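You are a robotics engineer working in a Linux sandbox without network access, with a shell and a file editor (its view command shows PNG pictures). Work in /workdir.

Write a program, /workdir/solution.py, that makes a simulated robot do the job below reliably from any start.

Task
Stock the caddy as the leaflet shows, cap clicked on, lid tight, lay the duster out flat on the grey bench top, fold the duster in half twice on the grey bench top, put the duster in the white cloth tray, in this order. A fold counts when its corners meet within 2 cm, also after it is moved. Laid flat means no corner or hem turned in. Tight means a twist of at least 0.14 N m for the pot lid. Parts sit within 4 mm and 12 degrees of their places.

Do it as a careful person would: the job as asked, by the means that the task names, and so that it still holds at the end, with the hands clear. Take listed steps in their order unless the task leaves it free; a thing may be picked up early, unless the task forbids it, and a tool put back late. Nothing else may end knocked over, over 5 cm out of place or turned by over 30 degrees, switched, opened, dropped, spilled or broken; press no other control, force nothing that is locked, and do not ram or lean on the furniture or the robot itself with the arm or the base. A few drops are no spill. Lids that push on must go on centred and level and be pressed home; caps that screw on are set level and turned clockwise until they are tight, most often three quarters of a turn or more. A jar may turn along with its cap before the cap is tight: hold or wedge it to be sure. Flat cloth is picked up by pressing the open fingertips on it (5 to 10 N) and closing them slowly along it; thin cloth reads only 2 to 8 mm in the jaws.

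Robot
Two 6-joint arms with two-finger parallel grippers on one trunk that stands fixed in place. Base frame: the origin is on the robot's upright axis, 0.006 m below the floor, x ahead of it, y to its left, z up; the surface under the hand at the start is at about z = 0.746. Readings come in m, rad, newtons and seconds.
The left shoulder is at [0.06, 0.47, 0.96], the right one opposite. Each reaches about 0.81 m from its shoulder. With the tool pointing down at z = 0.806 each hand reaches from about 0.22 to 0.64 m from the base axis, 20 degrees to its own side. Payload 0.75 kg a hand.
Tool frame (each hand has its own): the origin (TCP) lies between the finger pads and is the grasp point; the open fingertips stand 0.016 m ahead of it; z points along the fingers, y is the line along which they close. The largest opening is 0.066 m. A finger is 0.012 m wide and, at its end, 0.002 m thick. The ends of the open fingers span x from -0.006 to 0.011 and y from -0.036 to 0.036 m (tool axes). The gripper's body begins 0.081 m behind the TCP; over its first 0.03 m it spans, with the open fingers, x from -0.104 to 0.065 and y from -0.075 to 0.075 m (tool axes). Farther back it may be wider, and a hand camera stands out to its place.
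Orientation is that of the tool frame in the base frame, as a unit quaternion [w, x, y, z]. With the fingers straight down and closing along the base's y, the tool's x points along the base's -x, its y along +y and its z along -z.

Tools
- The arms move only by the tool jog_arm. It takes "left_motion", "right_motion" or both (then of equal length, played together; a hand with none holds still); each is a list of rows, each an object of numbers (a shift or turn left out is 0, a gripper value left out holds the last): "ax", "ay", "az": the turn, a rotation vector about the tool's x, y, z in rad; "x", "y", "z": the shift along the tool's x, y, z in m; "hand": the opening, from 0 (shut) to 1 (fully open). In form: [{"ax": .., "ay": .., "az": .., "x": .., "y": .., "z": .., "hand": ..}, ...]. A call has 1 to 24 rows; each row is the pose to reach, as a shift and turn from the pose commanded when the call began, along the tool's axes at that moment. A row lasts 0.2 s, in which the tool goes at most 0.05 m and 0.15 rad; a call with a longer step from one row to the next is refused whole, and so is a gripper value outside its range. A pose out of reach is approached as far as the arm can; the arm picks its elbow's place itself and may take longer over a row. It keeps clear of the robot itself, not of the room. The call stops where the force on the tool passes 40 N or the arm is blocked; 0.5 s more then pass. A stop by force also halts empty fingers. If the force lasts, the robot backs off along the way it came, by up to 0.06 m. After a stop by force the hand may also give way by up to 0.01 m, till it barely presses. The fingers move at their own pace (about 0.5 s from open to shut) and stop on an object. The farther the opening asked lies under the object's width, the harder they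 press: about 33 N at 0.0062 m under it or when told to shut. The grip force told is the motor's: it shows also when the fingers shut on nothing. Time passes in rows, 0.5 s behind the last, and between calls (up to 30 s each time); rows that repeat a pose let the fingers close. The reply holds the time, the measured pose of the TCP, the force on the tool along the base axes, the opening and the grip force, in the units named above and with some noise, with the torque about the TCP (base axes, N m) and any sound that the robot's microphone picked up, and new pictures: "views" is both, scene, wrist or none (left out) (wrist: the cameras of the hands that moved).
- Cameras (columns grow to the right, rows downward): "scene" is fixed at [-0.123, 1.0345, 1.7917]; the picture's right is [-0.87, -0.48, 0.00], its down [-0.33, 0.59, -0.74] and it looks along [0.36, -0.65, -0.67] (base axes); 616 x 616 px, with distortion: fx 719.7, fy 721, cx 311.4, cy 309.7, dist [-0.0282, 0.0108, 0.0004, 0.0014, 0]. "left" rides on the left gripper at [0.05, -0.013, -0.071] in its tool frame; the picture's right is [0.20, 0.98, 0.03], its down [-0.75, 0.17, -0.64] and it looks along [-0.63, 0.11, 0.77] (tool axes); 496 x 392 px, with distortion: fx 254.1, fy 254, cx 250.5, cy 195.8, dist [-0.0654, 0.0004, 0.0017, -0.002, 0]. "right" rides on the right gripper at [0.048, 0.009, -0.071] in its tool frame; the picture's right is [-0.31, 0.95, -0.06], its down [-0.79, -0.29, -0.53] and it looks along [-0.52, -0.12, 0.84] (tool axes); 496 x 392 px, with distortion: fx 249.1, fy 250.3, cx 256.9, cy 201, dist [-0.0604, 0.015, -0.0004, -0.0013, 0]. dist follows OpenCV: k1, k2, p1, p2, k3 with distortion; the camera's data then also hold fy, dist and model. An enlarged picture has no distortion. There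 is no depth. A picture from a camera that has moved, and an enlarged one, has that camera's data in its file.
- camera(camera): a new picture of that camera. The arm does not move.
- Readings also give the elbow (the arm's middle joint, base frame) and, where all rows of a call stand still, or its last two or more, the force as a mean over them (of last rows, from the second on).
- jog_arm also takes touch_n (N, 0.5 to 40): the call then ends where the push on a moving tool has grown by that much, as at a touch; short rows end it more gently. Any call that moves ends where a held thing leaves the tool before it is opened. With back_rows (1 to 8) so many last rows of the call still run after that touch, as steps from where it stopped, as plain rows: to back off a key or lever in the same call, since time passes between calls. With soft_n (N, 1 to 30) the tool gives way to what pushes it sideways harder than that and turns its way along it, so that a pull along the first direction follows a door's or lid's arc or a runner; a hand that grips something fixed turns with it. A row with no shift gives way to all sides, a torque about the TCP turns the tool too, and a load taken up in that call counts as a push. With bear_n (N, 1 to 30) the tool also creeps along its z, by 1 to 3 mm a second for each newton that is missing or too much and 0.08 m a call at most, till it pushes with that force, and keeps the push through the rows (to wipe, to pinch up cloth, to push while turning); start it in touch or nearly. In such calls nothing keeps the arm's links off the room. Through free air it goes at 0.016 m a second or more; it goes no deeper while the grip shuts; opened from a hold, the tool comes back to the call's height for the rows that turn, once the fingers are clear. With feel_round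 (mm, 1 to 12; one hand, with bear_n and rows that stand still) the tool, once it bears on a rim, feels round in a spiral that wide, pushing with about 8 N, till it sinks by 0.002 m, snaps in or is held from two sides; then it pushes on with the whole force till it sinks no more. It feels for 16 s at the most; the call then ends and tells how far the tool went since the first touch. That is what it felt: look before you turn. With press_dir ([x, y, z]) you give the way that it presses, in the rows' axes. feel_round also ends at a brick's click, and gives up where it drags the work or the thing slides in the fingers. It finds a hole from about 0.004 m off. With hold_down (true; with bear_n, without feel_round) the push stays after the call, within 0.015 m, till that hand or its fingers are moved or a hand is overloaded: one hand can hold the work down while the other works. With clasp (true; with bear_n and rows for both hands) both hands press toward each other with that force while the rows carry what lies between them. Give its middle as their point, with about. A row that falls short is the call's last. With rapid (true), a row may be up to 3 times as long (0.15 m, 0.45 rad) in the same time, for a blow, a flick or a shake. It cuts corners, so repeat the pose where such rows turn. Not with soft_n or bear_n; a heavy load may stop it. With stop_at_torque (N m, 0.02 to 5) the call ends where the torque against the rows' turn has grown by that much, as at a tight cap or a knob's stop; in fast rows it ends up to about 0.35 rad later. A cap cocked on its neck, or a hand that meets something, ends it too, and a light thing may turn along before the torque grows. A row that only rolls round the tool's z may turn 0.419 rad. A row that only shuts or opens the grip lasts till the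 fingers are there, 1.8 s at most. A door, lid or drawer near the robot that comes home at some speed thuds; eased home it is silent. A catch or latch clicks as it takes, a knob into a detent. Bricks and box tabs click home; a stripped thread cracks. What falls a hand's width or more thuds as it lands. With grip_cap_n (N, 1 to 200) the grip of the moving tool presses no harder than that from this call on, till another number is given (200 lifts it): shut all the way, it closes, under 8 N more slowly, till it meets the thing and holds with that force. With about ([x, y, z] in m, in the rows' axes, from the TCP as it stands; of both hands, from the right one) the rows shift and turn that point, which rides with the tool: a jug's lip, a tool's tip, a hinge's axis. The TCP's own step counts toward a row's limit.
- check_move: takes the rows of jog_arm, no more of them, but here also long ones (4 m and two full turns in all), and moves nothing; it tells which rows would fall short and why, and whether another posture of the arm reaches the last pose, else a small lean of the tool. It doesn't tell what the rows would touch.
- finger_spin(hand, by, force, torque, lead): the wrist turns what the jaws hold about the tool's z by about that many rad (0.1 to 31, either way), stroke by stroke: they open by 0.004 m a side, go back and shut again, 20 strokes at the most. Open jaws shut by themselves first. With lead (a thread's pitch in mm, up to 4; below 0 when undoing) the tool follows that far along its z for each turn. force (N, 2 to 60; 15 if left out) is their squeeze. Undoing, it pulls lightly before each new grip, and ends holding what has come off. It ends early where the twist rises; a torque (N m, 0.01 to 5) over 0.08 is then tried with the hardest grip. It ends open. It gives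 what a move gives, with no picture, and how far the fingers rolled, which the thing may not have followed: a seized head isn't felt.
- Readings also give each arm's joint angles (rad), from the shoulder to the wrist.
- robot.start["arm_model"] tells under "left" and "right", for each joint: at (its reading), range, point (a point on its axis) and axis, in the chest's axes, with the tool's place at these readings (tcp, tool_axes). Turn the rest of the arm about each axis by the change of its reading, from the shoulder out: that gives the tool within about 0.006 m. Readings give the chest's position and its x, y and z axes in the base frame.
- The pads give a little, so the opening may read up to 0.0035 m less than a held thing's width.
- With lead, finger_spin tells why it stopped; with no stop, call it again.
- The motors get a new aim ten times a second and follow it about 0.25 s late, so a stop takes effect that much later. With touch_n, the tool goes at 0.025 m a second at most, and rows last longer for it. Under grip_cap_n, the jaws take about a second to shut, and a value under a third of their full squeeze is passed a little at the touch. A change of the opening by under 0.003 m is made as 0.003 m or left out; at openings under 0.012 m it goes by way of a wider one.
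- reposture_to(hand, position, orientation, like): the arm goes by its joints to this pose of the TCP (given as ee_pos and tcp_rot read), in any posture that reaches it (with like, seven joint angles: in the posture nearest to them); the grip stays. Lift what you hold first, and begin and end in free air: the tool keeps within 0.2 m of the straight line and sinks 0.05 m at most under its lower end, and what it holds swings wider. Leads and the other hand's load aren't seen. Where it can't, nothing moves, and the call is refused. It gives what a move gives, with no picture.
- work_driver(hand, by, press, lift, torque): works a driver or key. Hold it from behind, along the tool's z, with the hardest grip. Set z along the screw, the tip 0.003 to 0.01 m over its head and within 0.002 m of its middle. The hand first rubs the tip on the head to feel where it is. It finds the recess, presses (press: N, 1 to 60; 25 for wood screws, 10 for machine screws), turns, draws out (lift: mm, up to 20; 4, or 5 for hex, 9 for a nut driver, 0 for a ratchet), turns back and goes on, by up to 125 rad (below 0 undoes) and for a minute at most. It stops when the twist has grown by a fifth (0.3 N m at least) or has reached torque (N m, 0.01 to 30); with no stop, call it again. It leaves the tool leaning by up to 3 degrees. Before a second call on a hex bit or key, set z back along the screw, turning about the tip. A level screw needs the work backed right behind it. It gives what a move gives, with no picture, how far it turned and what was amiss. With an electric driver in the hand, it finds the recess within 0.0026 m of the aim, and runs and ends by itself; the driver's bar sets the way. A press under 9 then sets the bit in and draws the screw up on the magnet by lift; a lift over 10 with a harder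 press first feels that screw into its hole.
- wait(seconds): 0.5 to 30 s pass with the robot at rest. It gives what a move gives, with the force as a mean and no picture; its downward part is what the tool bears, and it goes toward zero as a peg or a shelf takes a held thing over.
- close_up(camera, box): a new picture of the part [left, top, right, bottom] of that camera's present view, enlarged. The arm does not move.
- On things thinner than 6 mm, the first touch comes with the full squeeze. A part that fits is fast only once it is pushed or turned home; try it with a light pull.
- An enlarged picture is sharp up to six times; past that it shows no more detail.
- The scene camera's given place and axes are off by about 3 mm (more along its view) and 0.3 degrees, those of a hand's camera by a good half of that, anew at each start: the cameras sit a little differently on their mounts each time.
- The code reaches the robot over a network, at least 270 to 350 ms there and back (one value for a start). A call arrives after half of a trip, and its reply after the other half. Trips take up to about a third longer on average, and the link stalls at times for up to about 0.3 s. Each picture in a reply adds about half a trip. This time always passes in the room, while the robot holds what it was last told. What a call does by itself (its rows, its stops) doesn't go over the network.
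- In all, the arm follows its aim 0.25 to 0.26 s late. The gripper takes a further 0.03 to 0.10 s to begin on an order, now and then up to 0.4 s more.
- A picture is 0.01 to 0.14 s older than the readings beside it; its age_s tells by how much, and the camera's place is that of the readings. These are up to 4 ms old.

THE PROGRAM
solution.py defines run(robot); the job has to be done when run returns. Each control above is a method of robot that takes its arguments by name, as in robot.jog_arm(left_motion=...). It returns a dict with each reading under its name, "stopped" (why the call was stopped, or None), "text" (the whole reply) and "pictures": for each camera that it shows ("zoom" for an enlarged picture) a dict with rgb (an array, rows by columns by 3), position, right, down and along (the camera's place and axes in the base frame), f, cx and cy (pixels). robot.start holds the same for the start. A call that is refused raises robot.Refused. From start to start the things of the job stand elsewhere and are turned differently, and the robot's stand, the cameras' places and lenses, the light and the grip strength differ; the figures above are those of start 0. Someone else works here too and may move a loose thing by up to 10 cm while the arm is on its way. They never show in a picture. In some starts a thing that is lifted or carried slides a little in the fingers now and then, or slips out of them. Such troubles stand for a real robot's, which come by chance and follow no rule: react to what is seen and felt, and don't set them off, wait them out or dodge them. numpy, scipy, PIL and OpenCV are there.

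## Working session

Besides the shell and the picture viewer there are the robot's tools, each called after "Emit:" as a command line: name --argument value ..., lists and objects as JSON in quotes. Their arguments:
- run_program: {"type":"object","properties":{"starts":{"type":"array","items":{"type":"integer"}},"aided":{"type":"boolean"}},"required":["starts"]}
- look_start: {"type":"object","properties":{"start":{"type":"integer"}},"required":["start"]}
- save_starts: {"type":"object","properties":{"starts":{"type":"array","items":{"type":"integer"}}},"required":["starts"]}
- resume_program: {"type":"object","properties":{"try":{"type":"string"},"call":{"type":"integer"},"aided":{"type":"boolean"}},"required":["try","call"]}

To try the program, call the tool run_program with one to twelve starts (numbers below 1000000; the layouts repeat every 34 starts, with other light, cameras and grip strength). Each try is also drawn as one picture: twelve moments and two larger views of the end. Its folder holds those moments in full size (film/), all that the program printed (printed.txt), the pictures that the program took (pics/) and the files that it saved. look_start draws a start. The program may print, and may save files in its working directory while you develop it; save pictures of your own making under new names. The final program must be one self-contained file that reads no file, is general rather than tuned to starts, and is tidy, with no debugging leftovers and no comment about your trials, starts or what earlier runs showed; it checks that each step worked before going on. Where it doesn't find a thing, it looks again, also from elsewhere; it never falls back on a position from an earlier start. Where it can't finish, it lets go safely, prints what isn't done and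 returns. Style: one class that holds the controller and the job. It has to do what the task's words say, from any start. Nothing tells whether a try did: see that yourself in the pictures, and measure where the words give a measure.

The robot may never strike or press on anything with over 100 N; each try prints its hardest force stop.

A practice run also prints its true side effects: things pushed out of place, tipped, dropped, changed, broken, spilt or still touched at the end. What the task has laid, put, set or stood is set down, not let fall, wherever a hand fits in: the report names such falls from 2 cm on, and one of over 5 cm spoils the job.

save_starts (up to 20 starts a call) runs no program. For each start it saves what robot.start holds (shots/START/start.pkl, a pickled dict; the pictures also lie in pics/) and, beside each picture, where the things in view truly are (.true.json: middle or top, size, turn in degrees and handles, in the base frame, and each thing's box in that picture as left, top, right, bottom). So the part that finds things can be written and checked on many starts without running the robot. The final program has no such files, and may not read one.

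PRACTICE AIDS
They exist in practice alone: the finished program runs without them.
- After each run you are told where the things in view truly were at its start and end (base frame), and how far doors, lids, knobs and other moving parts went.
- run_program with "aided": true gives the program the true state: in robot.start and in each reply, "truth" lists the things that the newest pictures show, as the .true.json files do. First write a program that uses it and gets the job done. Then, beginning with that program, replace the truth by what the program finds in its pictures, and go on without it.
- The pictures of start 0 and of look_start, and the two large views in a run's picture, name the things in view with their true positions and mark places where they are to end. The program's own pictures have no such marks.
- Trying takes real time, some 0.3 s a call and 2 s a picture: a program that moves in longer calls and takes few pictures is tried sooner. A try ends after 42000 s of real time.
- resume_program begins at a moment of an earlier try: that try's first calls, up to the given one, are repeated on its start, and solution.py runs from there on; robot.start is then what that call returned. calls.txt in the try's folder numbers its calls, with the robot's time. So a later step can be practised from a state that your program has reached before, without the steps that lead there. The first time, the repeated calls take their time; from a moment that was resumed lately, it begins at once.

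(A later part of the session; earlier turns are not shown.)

View /workdir/tmp/o.png

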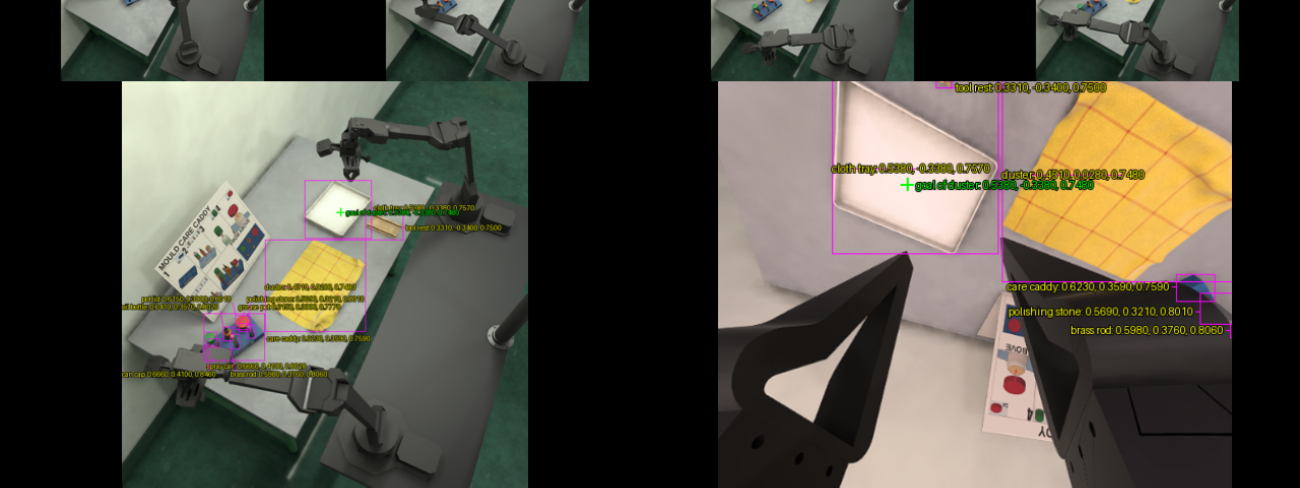

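```bash
cd /workdir && python - <<'E'
from dev.util import *
V=views('030_start17');ims=[]
for k in (405,443):
    v=load(V[k]);ims+=[topdown(v,[.33,.14,.735],.07,.0004),topdown(v,[.33,-.14,.735],.07,.0004)]
ims+=[cv2.resize(bgr(load(V[k])['image']),(351,351)) for k in (398,417)]
V=views('029_start20');ims+=[cv2.resize(bgr(load(V[k])['image']),(351,351)) for k in V if 425<k<437 or 442<k<452]
mont(ims,'tmp/o.png',4)
E
```

```text
(no output)
```

View /workdir/tmp/o.png

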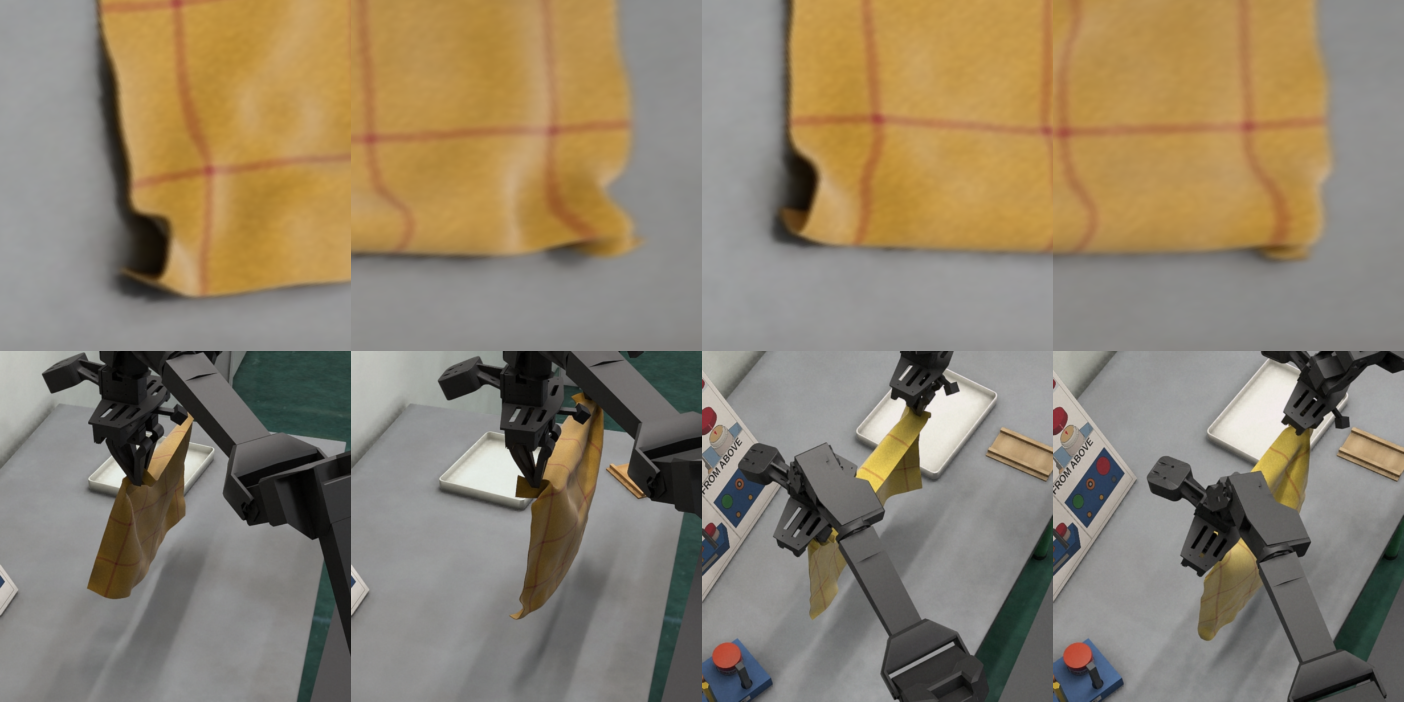

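```bash
cd /workdir && python - <<'E'
from dev.ed import *
F='src/70_cloth.py'
put(F,'towing','''
    def towing(self, shift):
        """How to tow the caddy by the can that stands in it: (tool pose, opening) or None."""
        hand, here = self.stocker, self.place["caddy"]
        holds = [self.best_hold(hand, ("can", grip_of(GRIP_AT["can"] - 0.01, lean))) for lean in LEANS]
        self.move_caddy(shifted(here, shift))
        options = [(ease + later - 0.5 * np.arccos(-tool[2, 2]), tool, width) for ease, tool, width in filter(None, holds)
                   for later in [self.ease(hand, shifted(tool, shift), width, ("can",))] if later is not None
                   and np.abs(self.posture(hand, tool) - self.posture(hand, shifted(tool, shift))).max() < 1.3]
        self.move_caddy(here)
        return max(options, key=lambda option: option[0])[1:] if options else None
''')
put(F,'tow_caddy','''
    def tow_caddy(self, shift, tool, width):
        hand, before = self.stocker, self.seat("can")[:3, 3]
        self.travel(hand, self.posture(hand, shifted(tool, 0.085 * UP)), width)
        self.track_caddy(self.look(hand, self.caddy_corners()))
        tool = shifted(tool, self.seat("can")[:3, 3] - before)
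        self.approach(hand, tool, (0.01, 0.0))
        self.close_on(hand, "can", self.seat("can"))
        self.held[hand] = None
        self.lost["caddy"] = self.place["caddy"][:3, 3]
        self.slide(hand, shifted(tool, shift), 0.01, touching=True)
        self.note('towed', shift, (self.tool(hand) - shifted(tool, shift))[:3, 3] * 1000, self.force(hand))  #D
        self.move_caddy(shifted(self.place["caddy"], shift))
        self.slide(hand, self.tool(hand), touching=True)
        self.set_jaws(hand, width)
        self.slide(hand, shifted(self.tool(hand), 0.09 * UP))
        self.refind_caddy()
        del self.lost["caddy"]
        self.note('   now', self.place["caddy"][:3, 3], [(n, self.true(n)['centre'][2], self.true(n)['tilt']) for n in ('can', 'oil', 'cap') if self.true(n)])  #D
''')
sub(F,'''            shift = far * np.sign(caddy[1, 0]) * heading(bearing(caddy[:, 0]) + way)
            ends = [shifted(caddy, shift) @ pose(about_z(way + swerve), 0) for swerve in (-0.2, 0.2)]''','''            shift = -far * heading(bearing(caddy[:, 0]) + way)
            ends = [shifted(caddy, shift) @ hinge(about_z(swerve), np.r_[HOLES["can"][:2], 0]) for swerve in (0.0, way + 0.25)]''')
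sub(F,"edge).min() > 0.02 for name","edge).min() > 0.025 for name")
sub(F,'''            if self.towing(caddy, shift) and self.towing(shifted(caddy, shift), -shift):
                return self.tow_caddy(shift)''','''            towing = self.towing(shift)
            if towing:
                return self.tow_caddy(shift, *towing)''')
sub('src/30_control.py','''        self.caddy_home = None
''','')
sub('src/10_head.py','[0.26, 0.35, 0.0]','[0.265, 0.355, 0.0]')
sub('dev/harness.py','/ .091','/ .0972')
s=open(F).read();s=s[:s.index('    def press(')]+'''    def press(self, stances, widths, force, moves=None, parts=0.0):
        """Work the jaws through some openings, and go parts of a way, while the fingertips bear on the bench."""
        widths, parts = np.broadcast_arrays(widths, parts)
        aims = {}
        for hand, tips in stances.items():
            tool, move = tips @ pose(np.eye(3), -TIPS), (moves or {}).get(hand, 0 * UP)
            path = [self.posture(hand, shifted(tool, part * move)) for part in parts]
            aims[hand] = self.lead(hand, path) + [self.strain(hand, q, force * ramp(i, -1, 1)) for i, q in enumerate(path)]
        self.play(aims, dict.fromkeys(stances, widths))

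    def holds_cloth(self, hand):
        return 0.0008 < self.width(hand) < 0.02

    def check_hold(self, hands):
        if not all(map(self.holds_cloth, hands)):
            raise RuntimeError("the duster slipped out of the fingers")

    @staticmethod
    def raised(stances, height, moves=None, part=1.0):
        return {hand: shifted(tips, height * UP + part * (moves or {}).get(hand, 0.0)) for hand, tips in stances.items()}

    def hover_over(self, stances, height, width):
        goals = {hand: self.posture(hand, self.within_reach(hand, tips[:3, :3], tips[:3, 3]))
                 for hand, tips in self.raised(stances, height).items()}
        if len(goals) == 1:
            return self.travel(*goals.popitem(), width)
        self.follow({hand: self.route(hand, q) for hand, q in goals.items()}, dict.fromkeys(goals, width))

    def take_aim(self, stances, rim):
        """Come over some stances and correct them by how each hand's own camera sees the duster's rim."""
        self.hover_over(stances, 0.13, OPENING)
        edges, aimed = [(rim[::2] + 0.002 * UP, unit(np.roll(rim, -3, 0) - np.roll(rim, 3, 0))[::2], "cloth")], {}
        for hand, tips in stances.items():
            view = self.look(hand)
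            frame = fit_pose([view], lambda eye: edges, np.eye(4), [0, 0, 0, 0.004, 0.004, 0], (0.016, 0.012, 0.008))[0]
            grid = level_grid(tips[:3, 3], 0.012, 0.003)
            self.note('aim', hand, frame[:2, 3] * 1000, sample(tint(view, "cloth"), project(view, grid)).mean()); self.draw(view, lambda eye: edges, frame, 'aim')  #D
            if sample(tint(view, "cloth"), project(view, grid)).mean() < 0.3:
                raise RuntimeError("the duster is not where it was")
            aimed[hand] = frame @ tips
        return aimed

    def touch_down(self, stances, width, height=0.016):
        self.sweep([self.raised(stances, height)], 0.025, dict.fromkeys(stances, width), False)
        self.sweep([self.raised(stances, 0.002)], 0.008)

    def pinch(self, stances, width, outward=None):
        """Gather up the cloth between the fingertips: from both sides, or from outward to a finger that stays."""
        for force in (4.5, 6.5, 8.5):
            self.touch_down(self.raised(stances, 0.0, outward, width / 2), width)
            widths = np.r_[width, np.linspace(width, 0, 8)]
            self.press(stances, widths, force, outward, widths / 2)
            self.play({hand: [self.aim[hand]] for hand in stances}, dict.fromkeys(stances, 0.0))
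            for hand in stances: self.note('pinch', hand, force, self.width(hand), self.force(hand), (self.tips(hand) - stances[hand])[:3, 3] * 1000, stances[hand][:2, 3], 'lean', np.arccos(-stances[hand][2, 2]))  #D
            stances = {hand: tips for hand, tips in stances.items() if not self.holds_cloth(hand)}
            if not stances:
                return
            self.press(stances, widths[::-2], 2.0, outward, widths[::-2] / 2)
            width += 0.006
        raise RuntimeError("the fingers don't catch the duster")

    def rub(self, stances, moves, width, force):
        """Draw the fingertips, and the cloth under them, along the bench."""
        self.touch_down(stances, width)
        self.press(stances, width, force, moves, np.r_[0, 0, self.eased(max(map(length, moves.values())) / 0.014)])
        for hand in stances: self.note('rub', hand, self.force(hand), (self.tips(hand) - self.raised(stances, 0, moves)[hand])[:3, 3] * 1000)  #D
        self.sweep([self.raised({hand: self.tips(hand) for hand in stances}, 0.07)], touching=False)

    # ------------------------------------------------------------ spreading

    def site_corner(self, hand, side, inset=0.0):
        """A corner of the site: side is -1 for the near edge and 1 for the far one."""
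        return carry(self.site, (DUSTER_SIZE / 2 - inset) * [side, -SENSE[hand], 0])

    def pull_out(self, rim):
        """Draw that end of a heap's near hem which is farther from its place toward it."""
        options = []
        for owner, hand, way in itertools.product(HANDS, HANDS, np.arange(6) * np.pi / 6):
            goal = self.site_corner(owner, -1, 0.035)
            index = (rim @ self.site[:3, :3] @ [-1.0, -0.6 * SENSE[owner], 0]).argmax()
            spot = rim[index] + 0.014 * unit(rim[index - 15] + rim[(index + 15) % len(rim)] - 2 * rim[index])
            stance = self.stance(hand, spot, heading(way), [pose(np.eye(3), part * (goal - spot)) for part in (0.5, 1.0)])
            if stance:
                options.append((stance[0] + 10 * length(goal - spot) - 0.5 * abs(heading(way) @ unit(spot - rim[index])),
                                hand, stance[1], goal - spot))
        if not options:
            raise RuntimeError("the duster is out of reach")
        _, hand, tips, move = max(options, key=lambda option: option[0])
        self.note('PULL', hand, tips[:2, 3], move[:2])  #D
        self.take_aim({hand: tips}, rim)
        self.place["duster"] = shifted(self.place["duster"], move / 2)
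        self.rub({hand: tips}, {hand: move}, 0.012, 3.0)

    def hem_grips(self, rim):
        """The best two corners to hang the duster by: stances, the ways to the corners and the site's side; or None."""
        corners, options = rim_corners(rim), []
        for first, second in itertools.permutations(corners, 2):
            along = second[0] - first[0]
            inward = unit(np.cross(UP, along))
            beyond = -((rim - first[0]) @ inward).min()
            askew = abs(unit(along) @ self.site[:3, 0])
            if length(along) > 0.24 + 0.07 * askew ** 2 and beyond < 0.06:
                options.append((first[3] + second[3] + 2 * np.exp(-((length(along) - 0.34) / 0.07) ** 2)
                                - 25 * beyond - 1.5 * askew ** 2, first, second, inward))
        for score, first, second, inward in sorted(options, key=lambda option: -option[0])[:3]:
            side, stances, outward = -np.sign(inward @ self.site[:3, 0]), {}, {}
            ends = [(first[0], first[2], first[1], first[3]), second]
            for hand, (tip, hem, flank, square) in zip(HANDS[::-int(side)], ends):
                outward[hand] = -hem if square > 0.4 else unit(2 * tip - first[0] - second[0])
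                spots = tip + 0.022 * inward - np.outer(np.arange(0.052, 0.08, 0.002), outward[hand] - 0.7 * inward)
                spot = spots[np.minimum(ring_depth(rim, spots), 0.018).argmax()]
                move = shifted(hinge(swing(inward, -side * self.site[:3, 0]), spot), self.site_corner(hand, side, 0.03) - spot)
                stances[hand] = self.stance(hand, spot, outward[hand], [pose(np.eye(3), 0.02 * outward[hand]), move])
            self.note('hem', score, side, first[0][:2], first[3], second[0][:2], second[3], [bool(s) for s in stances.values()])  #D
            if all(stances.values()):
                return {hand: stance[1] for hand, stance in stances.items()}, outward, side
        return None

    def span(self):
        return length(self.tips("left")[:3, 3] - self.tips("right")[:3, 3])

    def hang_and_lay(self, rim, stances, outward, side):
        """Lift the duster by two corners, stretch the hem between them and draw it down on to the site."""
        self.take_aim(stances, rim)
        self.pinch(stances, 0.04, outward)
        left, right = (stances[hand][:3, 3] for hand in HANDS)
        rotation = swing(left - right, self.site[:3, 1])

        def held(back, height, span):
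            return {hand: pose(rotation @ stances[hand][:3, :3], carry(
                self.site, [side * (DUSTER_SIZE[0] / 2 - 0.022 - back), -SENSE[hand] * span / 2, height])) for hand in HANDS}

        span = max(length(left - right) - 0.01, 0.2)
        self.place["duster"] = self.site
        self.sweep([self.raised(stances, 0.08), held(0.16, 0.3, span)], 0.025)
        while span < 0.4 and self.span() > span - 0.007:
            self.check_hold(HANDS)
            span += 0.016
            self.sweep([held(0.16, 0.3, span)])
        span = self.span()
        self.note('   span', span, self.force('left'), self.force('right'))  #D
        self.look('scene', carry(self.site, box_corners((0.2, 0.4, 0.32))))  #D
        self.sweep([held(0.3, 0.28, span), held(0.04, 0.02, span), held(0.0, 0.004, span)], 0.016)
        self.check_hold(HANDS)
        widths = np.r_[0, np.linspace(0, 0.046, 7), 0.046]
        outward = {hand: rotation @ way for hand, way in outward.items()}
        self.press(held(0.0, 0.0, span), widths, 3.0, outward, widths / 2)
        self.sweep([self.raised(held(0.0, 0.07, span), 0.0, outward, 0.023)], touching=False)

    def iron(self, rim):
        box = rim_box(rim)
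        near = box[np.argsort(box @ self.site[:3, 0])[:2]]
        near = dict(zip(HANDS, near[np.argsort(-near[:, 1])]))
        for hand in HANDS:
            out = unit(near[hand] - near[OTHER[hand]])
            inward = self.site[:3, 0]
            stances = {hand: self.stance(hand, near[hand] - 0.065 * out + 0.016 * inward, inward),
                       OTHER[hand]: self.stance(OTHER[hand], near[OTHER[hand]] + 0.03 * out + 0.018 * inward, inward)}
            stances = {hand: stance[1] for hand, stance in stances.items()}
            self.hover_over(stances, 0.07, 0.016)
            self.rub(stances, {hand: 0.08 * out}, 0.016, 2.0)

    @staticmethod
    def lies_square(rim, size, slack, dent):
        """Whether a rim is that of a rectangle of this size, with no corner or side dented."""
        box = rim_box(rim)
        misfit = length(np.roll(box, -1, 0) - box) - np.tile(size, 2)
        return (slack[0] < misfit.min() and misfit.max() < slack[1]
                and length(even_ring(box)[:, None] - rim).min(1).max() < dent)

    def spread_duster(self):
        for _ in range(8):
            rim = self.see_duster()
            self.mark('seen')  #D
            if self.lies_square(rim, DUSTER_SIZE[1::-1], (-0.025, 0.02), 0.015):
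                return rim
            grips = self.hem_grips(rim)
            if grips:
                self.hang_and_lay(rim, *grips)
            else:
                self.pull_out(rim)
        raise RuntimeError("the duster doesn't lie flat")

    # ------------------------------------------------------------ folding

    def lay_down(self, ends, way, drop):
        """Lower cloth that hangs from the fingers while they go along a way, so that it lies out behind them; let go."""
        ways = dict.fromkeys(ends, way)
        self.sweep([self.raised(ends, drop + 0.02, ways, -drop - 0.05), self.raised(ends, 0.018, ways, -0.025),
                    self.raised(ends, 0.006)], 0.014)
        self.check_hold(ends)
        for hand in ends: self.look(hand, self.tips(hand)[:3, 3] + box_corners((.16, .16, .02)))  #D
        widths = np.linspace(0.008, 0.024, 3)
        self.press(self.raised(ends, 0.006), widths, 0.0, ways, widths / 2)
        self.sweep([self.raised(ends, 0.08, ways, 0.035)], 0.015, touching=False)

    def fold(self, rim, spots, way, drop, goal):
        """Lift the duster at some spots of its middle line, so that it hangs double, and lay it down so."""
        shift = goal - np.mean(list(spots.values()), 0)
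        stances = {hand: self.stance(hand, spot, way, [pose(np.eye(3), shift)]) for hand, spot in spots.items()}
        if not all(stances.values()):
            raise RuntimeError("the duster is out of reach")
        stances = self.take_aim({hand: stance[1] for hand, stance in stances.items()}, rim)
        self.pinch(stances, 0.045)
        self.sweep([self.raised(stances, drop + 0.045)])
        self.check_hold(stances)
        self.look('scene', self.place["duster"][:3, 3] + box_corners((0.2, 0.3, 0.2)))  #D
        self.lay_down(self.raised(stances, 0.0, dict.fromkeys(stances, shift)), way, drop)

    def fold_lengthwise(self):
        rim = self.see_duster()
        box = rim_box(rim)
        left, right = sorted([(box[1] + box[2]) / 2, (box[3] + box[0]) / 2], key=lambda spot: -spot[1])
        along = unit(left - right)
        way = np.cross(UP, along)
        self.fold(rim, {"left": left - 0.03 * along, "right": right + 0.03 * along}, way, DUSTER_SIZE[0] / 2 - 0.02,
                  self.site[:3, 3] + 0.06 * way)

    def fold_across(self):
        rim = self.see_duster()
        box = rim_box(rim)
        way = unit(box[1] - box[0] + box[2] - box[3])
        way *= -np.sign(way[1])
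        self.fold(rim, {"right": box.mean(0)}, way, DUSTER_SIZE[1] / 2 - 0.02, self.site[:3, 3] + 0.1 * way)

    def find_tray(self):
        """Take the tray's place and turn from above."""
        if "tray" not in self.place:
            self.locate("tray")
        guess = self.place["tray"]
        hand, outline = self.nearer_hand(guess[:3, 3]), outline_of("tray")
        views = [self.look("scene", self.extent("tray", margin=0.1))]
        if self.hover(hand, guess[:3, 3], 0.42):
            views.append(self.look(hand))
        centres = level_grid(guess[:3, 3], 0.11, 0.008).reshape(-1, 3)
        guesses = [frame @ pose(about_z(yaw), 0) for view in views for yaw in (0, np.pi / 2)
                   for _, frame in likely_poses(view, outline, centres, np.arange(0, np.pi, 0.08), 0.006)[:1]]
        score, frame = max((polish(views, outline, guess, [0, 0, 0.05, 0.008, 0.008, 0], 0 * UP) for guess in guesses),
                           key=lambda entry: entry[0])
        self.note('tray', score, self.miss('tray', frame), np.degrees(bearing(frame[:, 0])))  #D
        for view in views: self.draw(view, outline, frame, 'tray')  #D
        self.place["tray"] = frame

    def put_away(self):
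        rim = self.see_duster()
        box, tray = rim_box(rim), self.place["tray"]
        loose, crease = sorted([(box[1] + box[2]) / 2, (box[3] + box[0]) / 2], key=lambda spot: -spot[1])
        hand, outward = "right", unit(crease - loose)
        spot, drop = crease - 0.03 * outward, length(crease - loose) - 0.03
        way = tray[:3, 0] * np.sign(tray[:3, 0] @ outward)
        move = shifted(hinge(swing(outward, way), spot), tray[:3, 3] + (drop / 2 - 0.015) * way + 0.006 * UP - spot)
        stance = self.stance(hand, spot, outward, [shifted(move, 0.03 * UP)])
        if not stance:
            raise RuntimeError("the tray is out of reach")
        stances = self.take_aim({hand: stance[1]}, rim)
        self.pinch(stances, 0.045, {hand: outward})
        self.look(hand, self.tips(hand)[:3, 3] + box_corners((.16, .16, .02)))  #D
        self.sweep([self.raised(stances, drop + 0.06, {hand: outward}, -0.6 * drop),
                    self.raised({hand: move @ stances[hand]}, drop + 0.06, {hand: way}, -drop)])
        self.look('scene', self.tips(hand)[:3, 3] - 0.2 * UP + box_corners((0.2, 0.2, 0.2)))  #D
        self.place["duster"] = tray
        self.lay_down({hand: move @ stances[hand]}, way, drop)
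        self.see_duster()
'''
open(F,'w').write(s)
sub('src/20_vision.py','''def even_ring(''','''def ring_depth(ring, points):
    """How far points lie inside a closed line."""
    return np.array([cv2.pointPolygonTest(ring[:, :2].astype(np.float32), point[:2].tolist(), True) for point in points])


def even_ring(''')
E
cat > tmp/y2.py <<'E'
def experiment(j):
    if not j.seated:
        j.achieve(j.prepare,tries=3);j.mark('cal')
        for n in SEATS:
            j.achieve(j.stock,n,tries=6)
            if n=='lid': j.achieve(j.tighten_lid,tries=2);j.mark('tight')
        j.park(j.caddy_corners());j.mark('stocked')
    j.achieve(j.find_tray,tries=2);j.achieve(j.clear_site,tries=2);j.mark('site')
    rim=j.achieve(j.spread_duster,tries=2)
    j.iron(rim);j.mark('flat')
    j.fold_lengthwise();j.mark('fold1');j.fold_across();j.mark('fold2');j.put_away();j.mark('end')
E
python build.py tmp/y2.py
```

```text
(no output)
```

Emit:
resume_program --try "028_start17" --call 364 --aided true

```text
start 17: the program ran to its end; ended at 1304 s after 270 calls; force stops 0; side effects: none; picture: runs/031_start17/film.png
truly, at the start (base frame, m): care caddy middle [0.447, 0.421, 0.752], turned -176.0 degrees; spray can middle [0.344, 0.3, 0.787], turned -62.0 degrees; grease pot middle [0.417, 0.064, 0.763], turned -90.0 degrees; oil bottle middle [0.582, 0.212, 0.787], turned -16.0 degrees; wire brush middle [0.379, -0.407, 0.75], turned -100.0 degrees; brass rod middle [0.337, -0.397, 0.753], turned -137.0 degrees; polishing stone middle [0.29, -0.384, 0.749], turned -136.0 degrees; can cap middle [0.518, 0.177, 0.75], turned -3.0 degrees; pot lid middle [0.34, -0.014, 0.743], turned 128.0 degrees; duster middle [0.508, -0.099, 0.755], its own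 corners [[0.42, -0.053, 0.737], [0.438, -0.172, 0.737], [0.585, -0.078, 0.737], [0.544, 0.025, 0.737]], 28% lying open; grey bench top top [0.559, -0.054, 0.737], turned -87.0 degrees; white cloth tray top [0.609, -0.384, 0.741], turned -95.0 degrees; cloth tray middle [0.609, -0.384, 0.749], turned -95.0 degrees; tool rest middle [0.337, -0.456, 0.743], turned -137.0 degrees
truly, at the end (base frame, m): care caddy middle [0.447, 0.422, 0.752], turned -177.0 degrees; spray can middle [0.511, 0.407, 0.794], turned -41.0 degrees; grease pot middle [0.389, 0.399, 0.77], turned 146.0 degrees; oil bottle middle [0.453, 0.404, 0.794], turned 2.0 degrees; wire brush middle [0.509, 0.456, 0.799], turned -177.0 degrees; brass rod middle [0.45, 0.453, 0.799], turned 21.0 degrees; polishing stone middle [0.386, 0.45, 0.794], turned 93.0 degrees; can cap middle [0.511, 0.407, 0.838], turned 19.0 degrees; pot lid middle [0.389, 0.399, 0.793], turned -70.0 degrees; duster middle [0.605, -0.371, 0.748], its own corners [[0.66, -0.281, 0.759], [0.672, -0.287, 0.747], [0.698, -0.301, 0.741], [0.597, -0.303, 0.754]], 27% lying open; grey bench top top [0.559, -0.054, 0.737], turned -87.0 degrees; white cloth tray top [0.609, -0.384, 0.741], turned -95.0 degrees; cloth tray middle [0.609, -0.384, 0.749], turned -95.0 degrees; tool rest middle [0.337, -0.456, 0.743], turned -137.0 degrees
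```

```bash
cd /workdir; python tmp/cl.py 5 360 '031*'; tmp/n.sh '031*' '.' 190 | grep -v MARK
```

```text
== 031_start17
STATE (np.float64(0.0010449489742782232), -1799034639.7243712, '/workdir/runs/028_start17/state_364_stocked.pkl')
[367 671.5] tray 0.4673 ([6.0, -0.4, 0.5], -95.0, 0) 85.2673
[367 671.5] site 0.0 [ 0. 0. -0.] [ 0.42 -0.01 0.73] 0.0
[369 677.9] cloth area 0.346 sides [184. 167. 188. 217.] dent 36 | (0.28, 61) [[416, -52, 0], [433, -171, 0], [581, -78, 0], [540, 25, 0]] 
[369 677.9] PULL left [ 0.42 -0.07] [-0.09 0.21]
[372 689.3] aim left [2.02 2.14] 0.9249
[375 698.2] rub left [ 3.4 -3.4 1.4] [ 4.52 -6.16 4.76]
[379 708.6] cloth area 0.546 sides [259. 223. 241. 252.] dent 41 | (0.52, 50) [[326, 148, 0], [344, -80, 0], [553, -50, 0], [563, 73, 0]] 
[379 708.6] PULL right [ 0.36 -0.07] [-0.03 -0.07]
[381 714.0] aim right [ 0.24 -0.85] 0.9646
[384 721.1] rub right [2.6 4.1 2. ] [0.51 5.3 2.91]
[387 725.8] cloth area 0.665 sides [330. 251. 217. 250.] dent 22 | (0.64, 37) [[326, 147, 0], [306, -152, 2], [549, -49, 0], [563, 73, 0]] 
[387 725.8] hem 1.8712 -1.0 [0.32 0.15] 0.6383 [ 0.31 -0.15] 0.0444 [True, True]
[390 733.8] aim left [-0.75 -0.6 ] 1.0
[391 733.8] aim right [1.53 2.05] 1.0
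[395 742.2] pinch left 4.5 0.0019 [-3. 5.1 10.6] [3.53 4.13 1.43] [0.37 0.09] lean 0.0
[395 742.2] pinch right 4.5 0.0023 [-2.5 -5.1 12.2] [ 7.41 -3.46 2.72] [ 0.37 -0.1 ] lean 0.0
[400 753.0] span 0.2569 [ 4.8 -4.9 -0.1] [-1.3 0.7 -2.7]
[408 774.9] cloth area 0.795 sides [341. 260. 316. 215.] dent 17 | (0.77, 18) [[294, 158, 3], [249, -172, 9], [497, -108, 0], [502, 151, 0]] 
[408 774.9] hem 3.2378 1.0 [ 0.52 -0.16] 0.816 [0.5 0.15] 0.8915 [True, True]
[411 783.2] aim right [1.32 9.52] 1.0
[412 783.2] aim left [-0.15 -0.3 ] 1.0
[416 791.7] pinch right 4.5 0.0046 [-3.8 -5.6 10.7] [ 7.24 -4.2 3.6 ] [ 0.45 -0.11] lean 0.0
[416 791.7] pinch left 4.5 0.0042 [-4.6 6.3 8.9] [4.68 4.18 1.35] [0.45 0.1 ] lean 0.0
[420 800.4] span 0.2316 [ 5.3 -11.2 1.8] [ 5.7 10.9 2.2]
[428 823.0] cloth area 0.749 sides [341. 231. 305. 229.] dent 18 | (0.71, 26) [[374, 168, 0], [340, -117, 17], [529, -85, 0], [587, 150, 0]] 
[428 823.0] hem 2.6035 1.0 [ 0.57 -0.15] 0.5281 [0.59 0.15] 0.9504 [True, True]
[431 831.5] aim right [ 2.41 16.42] 0.9999
[432 831.5] aim left [-0.1 0.06] 1.0
[436 840.0] pinch right 4.5 0.0042 [-4.9 -6.3 9. ] [ 5.93 -5.24 4.6 ] [ 0.52 -0.09] lean 0.17
[436 840.0] pinch left 4.5 0.0021 [-5.4 6.8 11.3] [5.23 8.1 2.22] [0.53 0.1 ] lean 0.17
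[440 848.7] span 0.2313 [ 4.9 -10.8 2.2] [ 3.9 10.3 3. ]
[448 871.4] cloth area 0.891 sides [363. 265. 296. 270.] dent 16 | (0.85, 25) [[332, 156, 0], [347, -191, 8], [543, -86, 0], [591, 155, 0]] 
[448 871.4] hem 3.107 -1.0 [0.33 0.15] 0.8737 [ 0.35 -0.2 ] 0.6425 [True, True]
[451 879.5] aim left [-0.7 -0.31] 1.0
[452 879.5] aim right [1.17 6.56] 1.0
[456 888.0] pinch left 4.5 0.0044 [-3.4 6.5 9.3] [4.61 3.38 1.54] [0.39 0.1 ] lean 0.0
[456 888.0] pinch right 4.5 0.0036 [-2.1 -4.9 10.7] [ 5.89 -2.43 2.93] [ 0.4 -0.15] lean 0.0
[460 896.9] span 0.2746 [ 6.5 -9.2 1.4] [5.5 7.5 0.6]
[467 917.7] cloth area 0.948 sides [358. 255. 346. 274.] dent 20 | (0.93, 30) [[258, 179, 0], [252, -172, 4], [467, -160, 15], [527, 164, 0]] 
[467 917.7] hem 3.5225 -1.0 [0.26 0.18] 0.7371 [ 0.26 -0.17] 0.9514 [True, True]
[470 925.4] aim left [-0.81 -0.5 ] 1.0
[471 925.4] aim right [ 0.88 -0.78] 1.0
[475 933.8] pinch left 4.5 0.0021 [-2. 5.1 9.4] [4.97 4.26 1.47] [0.32 0.12] lean 0.0
[475 933.8] pinch right 4.5 0.0023 [-1.3 -4.6 13.2] [ 4.47 -1.1 2.7 ] [ 0.32 -0.12] lean 0.0
[479 942.7] span 0.2747 [-1.1 -1.6 -3.5] [4.7 6.3 0.6]
[486 963.5] cloth area 0.965 sides [357. 263. 348. 273.] dent 19 | (0.94, 28) [[253, 161, 0], [252, -191, 6], [473, -175, 13], [518, 159, 0]] 
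[486 963.5] hem 3.4031 -1.0 [0.26 0.16] 0.8121 [ 0.26 -0.2 ] 0.8677 [True, True]
[489 971.5] aim left [-0.62 -0.59] 1.0
[490 971.5] aim right [1.58 0.76] 1.0
[494 980.1] pinch left 4.5 0.0021 [ 0. 3.7 10.3] [3.69 2.13 1.36] [0.31 0.11] lean 0.0
[494 980.1] pinch right 4.5 0.0021 [-1.9 -5.5 12.6] [ 4.92 -1.6 2.56] [ 0.31 -0.14] lean 0.0
[498 988.8] span 0.2751 [ 8.3 -10.4 3.1] [ 1.6 5.6 -0.5]
[503 1003.9] FAILED spread_duster () the duster doesn't lie flat
[510 1018.2] cloth area 0.967 sides [355. 267. 347. 272.] dent 18 | (0.94, 28) [[253, 169, 0], [252, -181, 5], [479, -166, 13], [518, 167, 0]] 
[510 1018.2] hem 3.4206 -1.0 [0.26 0.16] 0.7533 [ 0.26 -0.19] 0.8858 [True, True]
[513 1026.0] aim left [-0.65 -0.27] 1.0
[514 1026.0] aim right [ 1.54 -0.3 ] 1.0
[518 1034.4] pinch left 4.5 0.0019 [-2.8 6.2 11.7] [4.29 1.11 1.4 ] [0.31 0.11] lean 0.0
[518 1034.4] pinch right 4.5 0.0021 [-2. -4.9 13.4] [ 5.5 -3.69 2.78] [ 0.31 -0.13] lean 0.0
[522 1043.2] span 0.2741 [-1.9 -1.8 -2.7] [5.4 8.7 3.1]
[529 1064.0] cloth area 0.959 sides [360. 264. 348. 270.] dent 18 | (0.93, 28) [[241, 150, 0], [266, -196, 1], [487, -160, 13], [501, 177, 0]] 
[529 1064.0] hem 2.9516 -1.0 [0.24 0.15] 0.6417 [ 0.27 -0.2 ] 0.4895 [True, True]
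[532 1072.0] aim left [-0.8 -0.55] 1.0
[533 1072.0] aim right [1.24 1.23] 1.0
[537 1080.4] pinch left 4.5 0.0044 [-2.5 5.7 11.5] [3.62 2.85 1.45] [0.3 0.1] lean 0.0
[537 1080.4] pinch right 4.5 0.0046 [-1.5 -5.3 12.1] [ 4.42 -1.31 2.62] [ 0.32 -0.14] lean 0.0
[541 1089.4] span 0.2631 [ 1.9 -5.2 -2.4] [5.4 7.5 1.8]
[549 1111.1] cloth area 0.957 sides [361. 262. 347. 270.] dent 16 | (0.93, 28) [[250, 164, 0], [254, -183, 2], [478, -163, 13], [513, 172, 0]] 
[549 1111.1] hem 3.0266 -1.0 [0.25 0.16] 0.6294 [ 0.26 -0.18] 0.5597 [True, True]
[552 1119.0] aim left [-0.76 -0.25] 1.0
[553 1119.0] aim right [1.28 0.54] 1.0
[557 1127.5] pinch left 4.5 0.0046 [-2.5 6.2 10. ] [4.09 2.64 1.41] [0.31 0.11] lean 0.0
[557 1127.5] pinch right 4.5 0.0021 [-2.4 -5.5 11. ] [ 3.94 -0.97 2.65] [ 0.32 -0.13] lean 0.0
[561 1136.2] span 0.2628 [ 5.5 -9.2 0.8] [4.3 6.2 1.6]
[569 1158.2] cloth area 0.954 sides [361. 259. 347. 270.] dent 14 | (0.91, 28) [[253, 173, 0], [250, -177, 2], [465, -146, 12], [517, 169, 0]] 
[574 1171.8] rub left [ 2.9 -5. 0.4] [-1.24 -5.18 1.88]
[574 1171.8] rub right [-1.5 -2.1 8.5] [0.98 3.9 2.51]
[579 1181.4] rub right [ 2.2 4.4 -1.6] [-0.5 0.88 1.02]
[579 1181.4] rub left [ 0. -0.4 14.4] [ 0.14 -1.76 1.49]
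[583 1190.1] cloth area 0.959 sides [353. 263. 351. 270.] dent 18 | (0.91, 28) [[252, 184, 0], [246, -168, 3], [464, -143, 13], [521, 171, 0]] 
[586 1197.7] aim left [-0.09 -0.17] 0.9955
[587 1197.7] aim right [1.51 1.39] 0.9274
[591 1212.3] pinch left 4.5 0.0048 [-0.6 0.3 10.8] [1.33 1.03 1.32] [0.39 0.15] lean 0.0
[591 1212.3] pinch right 4.5 0.0067 [ 1.5 0.2 15.6] [4.39 1.76 3.4 ] [ 0.38 -0.14] lean 0.0
[602 1236.7] cloth area 0.49 sides [353. 139. 352. 133.] dent 14 | (0.5, 27) [[477, 175, 3], [450, -179, 0], [426, -151, 13], [491, 166, 0]] 
[604 1240.3] aim right [ 1.48 -0.33] 1.0
[608 1249.7] pinch right 4.5 0.0034 [-3.4 -3.9 10.4] [3.2 1.53 4.01] [ 0.42 -0. ] lean 0.17
[617 1268.7] cloth area 0.29 sides [193. 130. 196. 167.] dent 23 | (0.28, 28) [[456, 66, 6], [468, 55, 4], [498, 40, 0], [471, 54, 5]] 
[619 1271.9] aim right [2.29 5.81] 1.0
[623 1279.9] pinch right 4.5 0.0084 [-4.1 -5.9 14.9] [ 7.37 -2.83 6.19] [ 0.43 -0.1 ] lean 0.0
[634 1303.6] cloth area 0.262 sides [187. 130. 183. 151.] dent 13 | (0.27, 37) [[654, -281, 22], [666, -288, 10], [692, -302, 4], [591, -303, 17]] 
```

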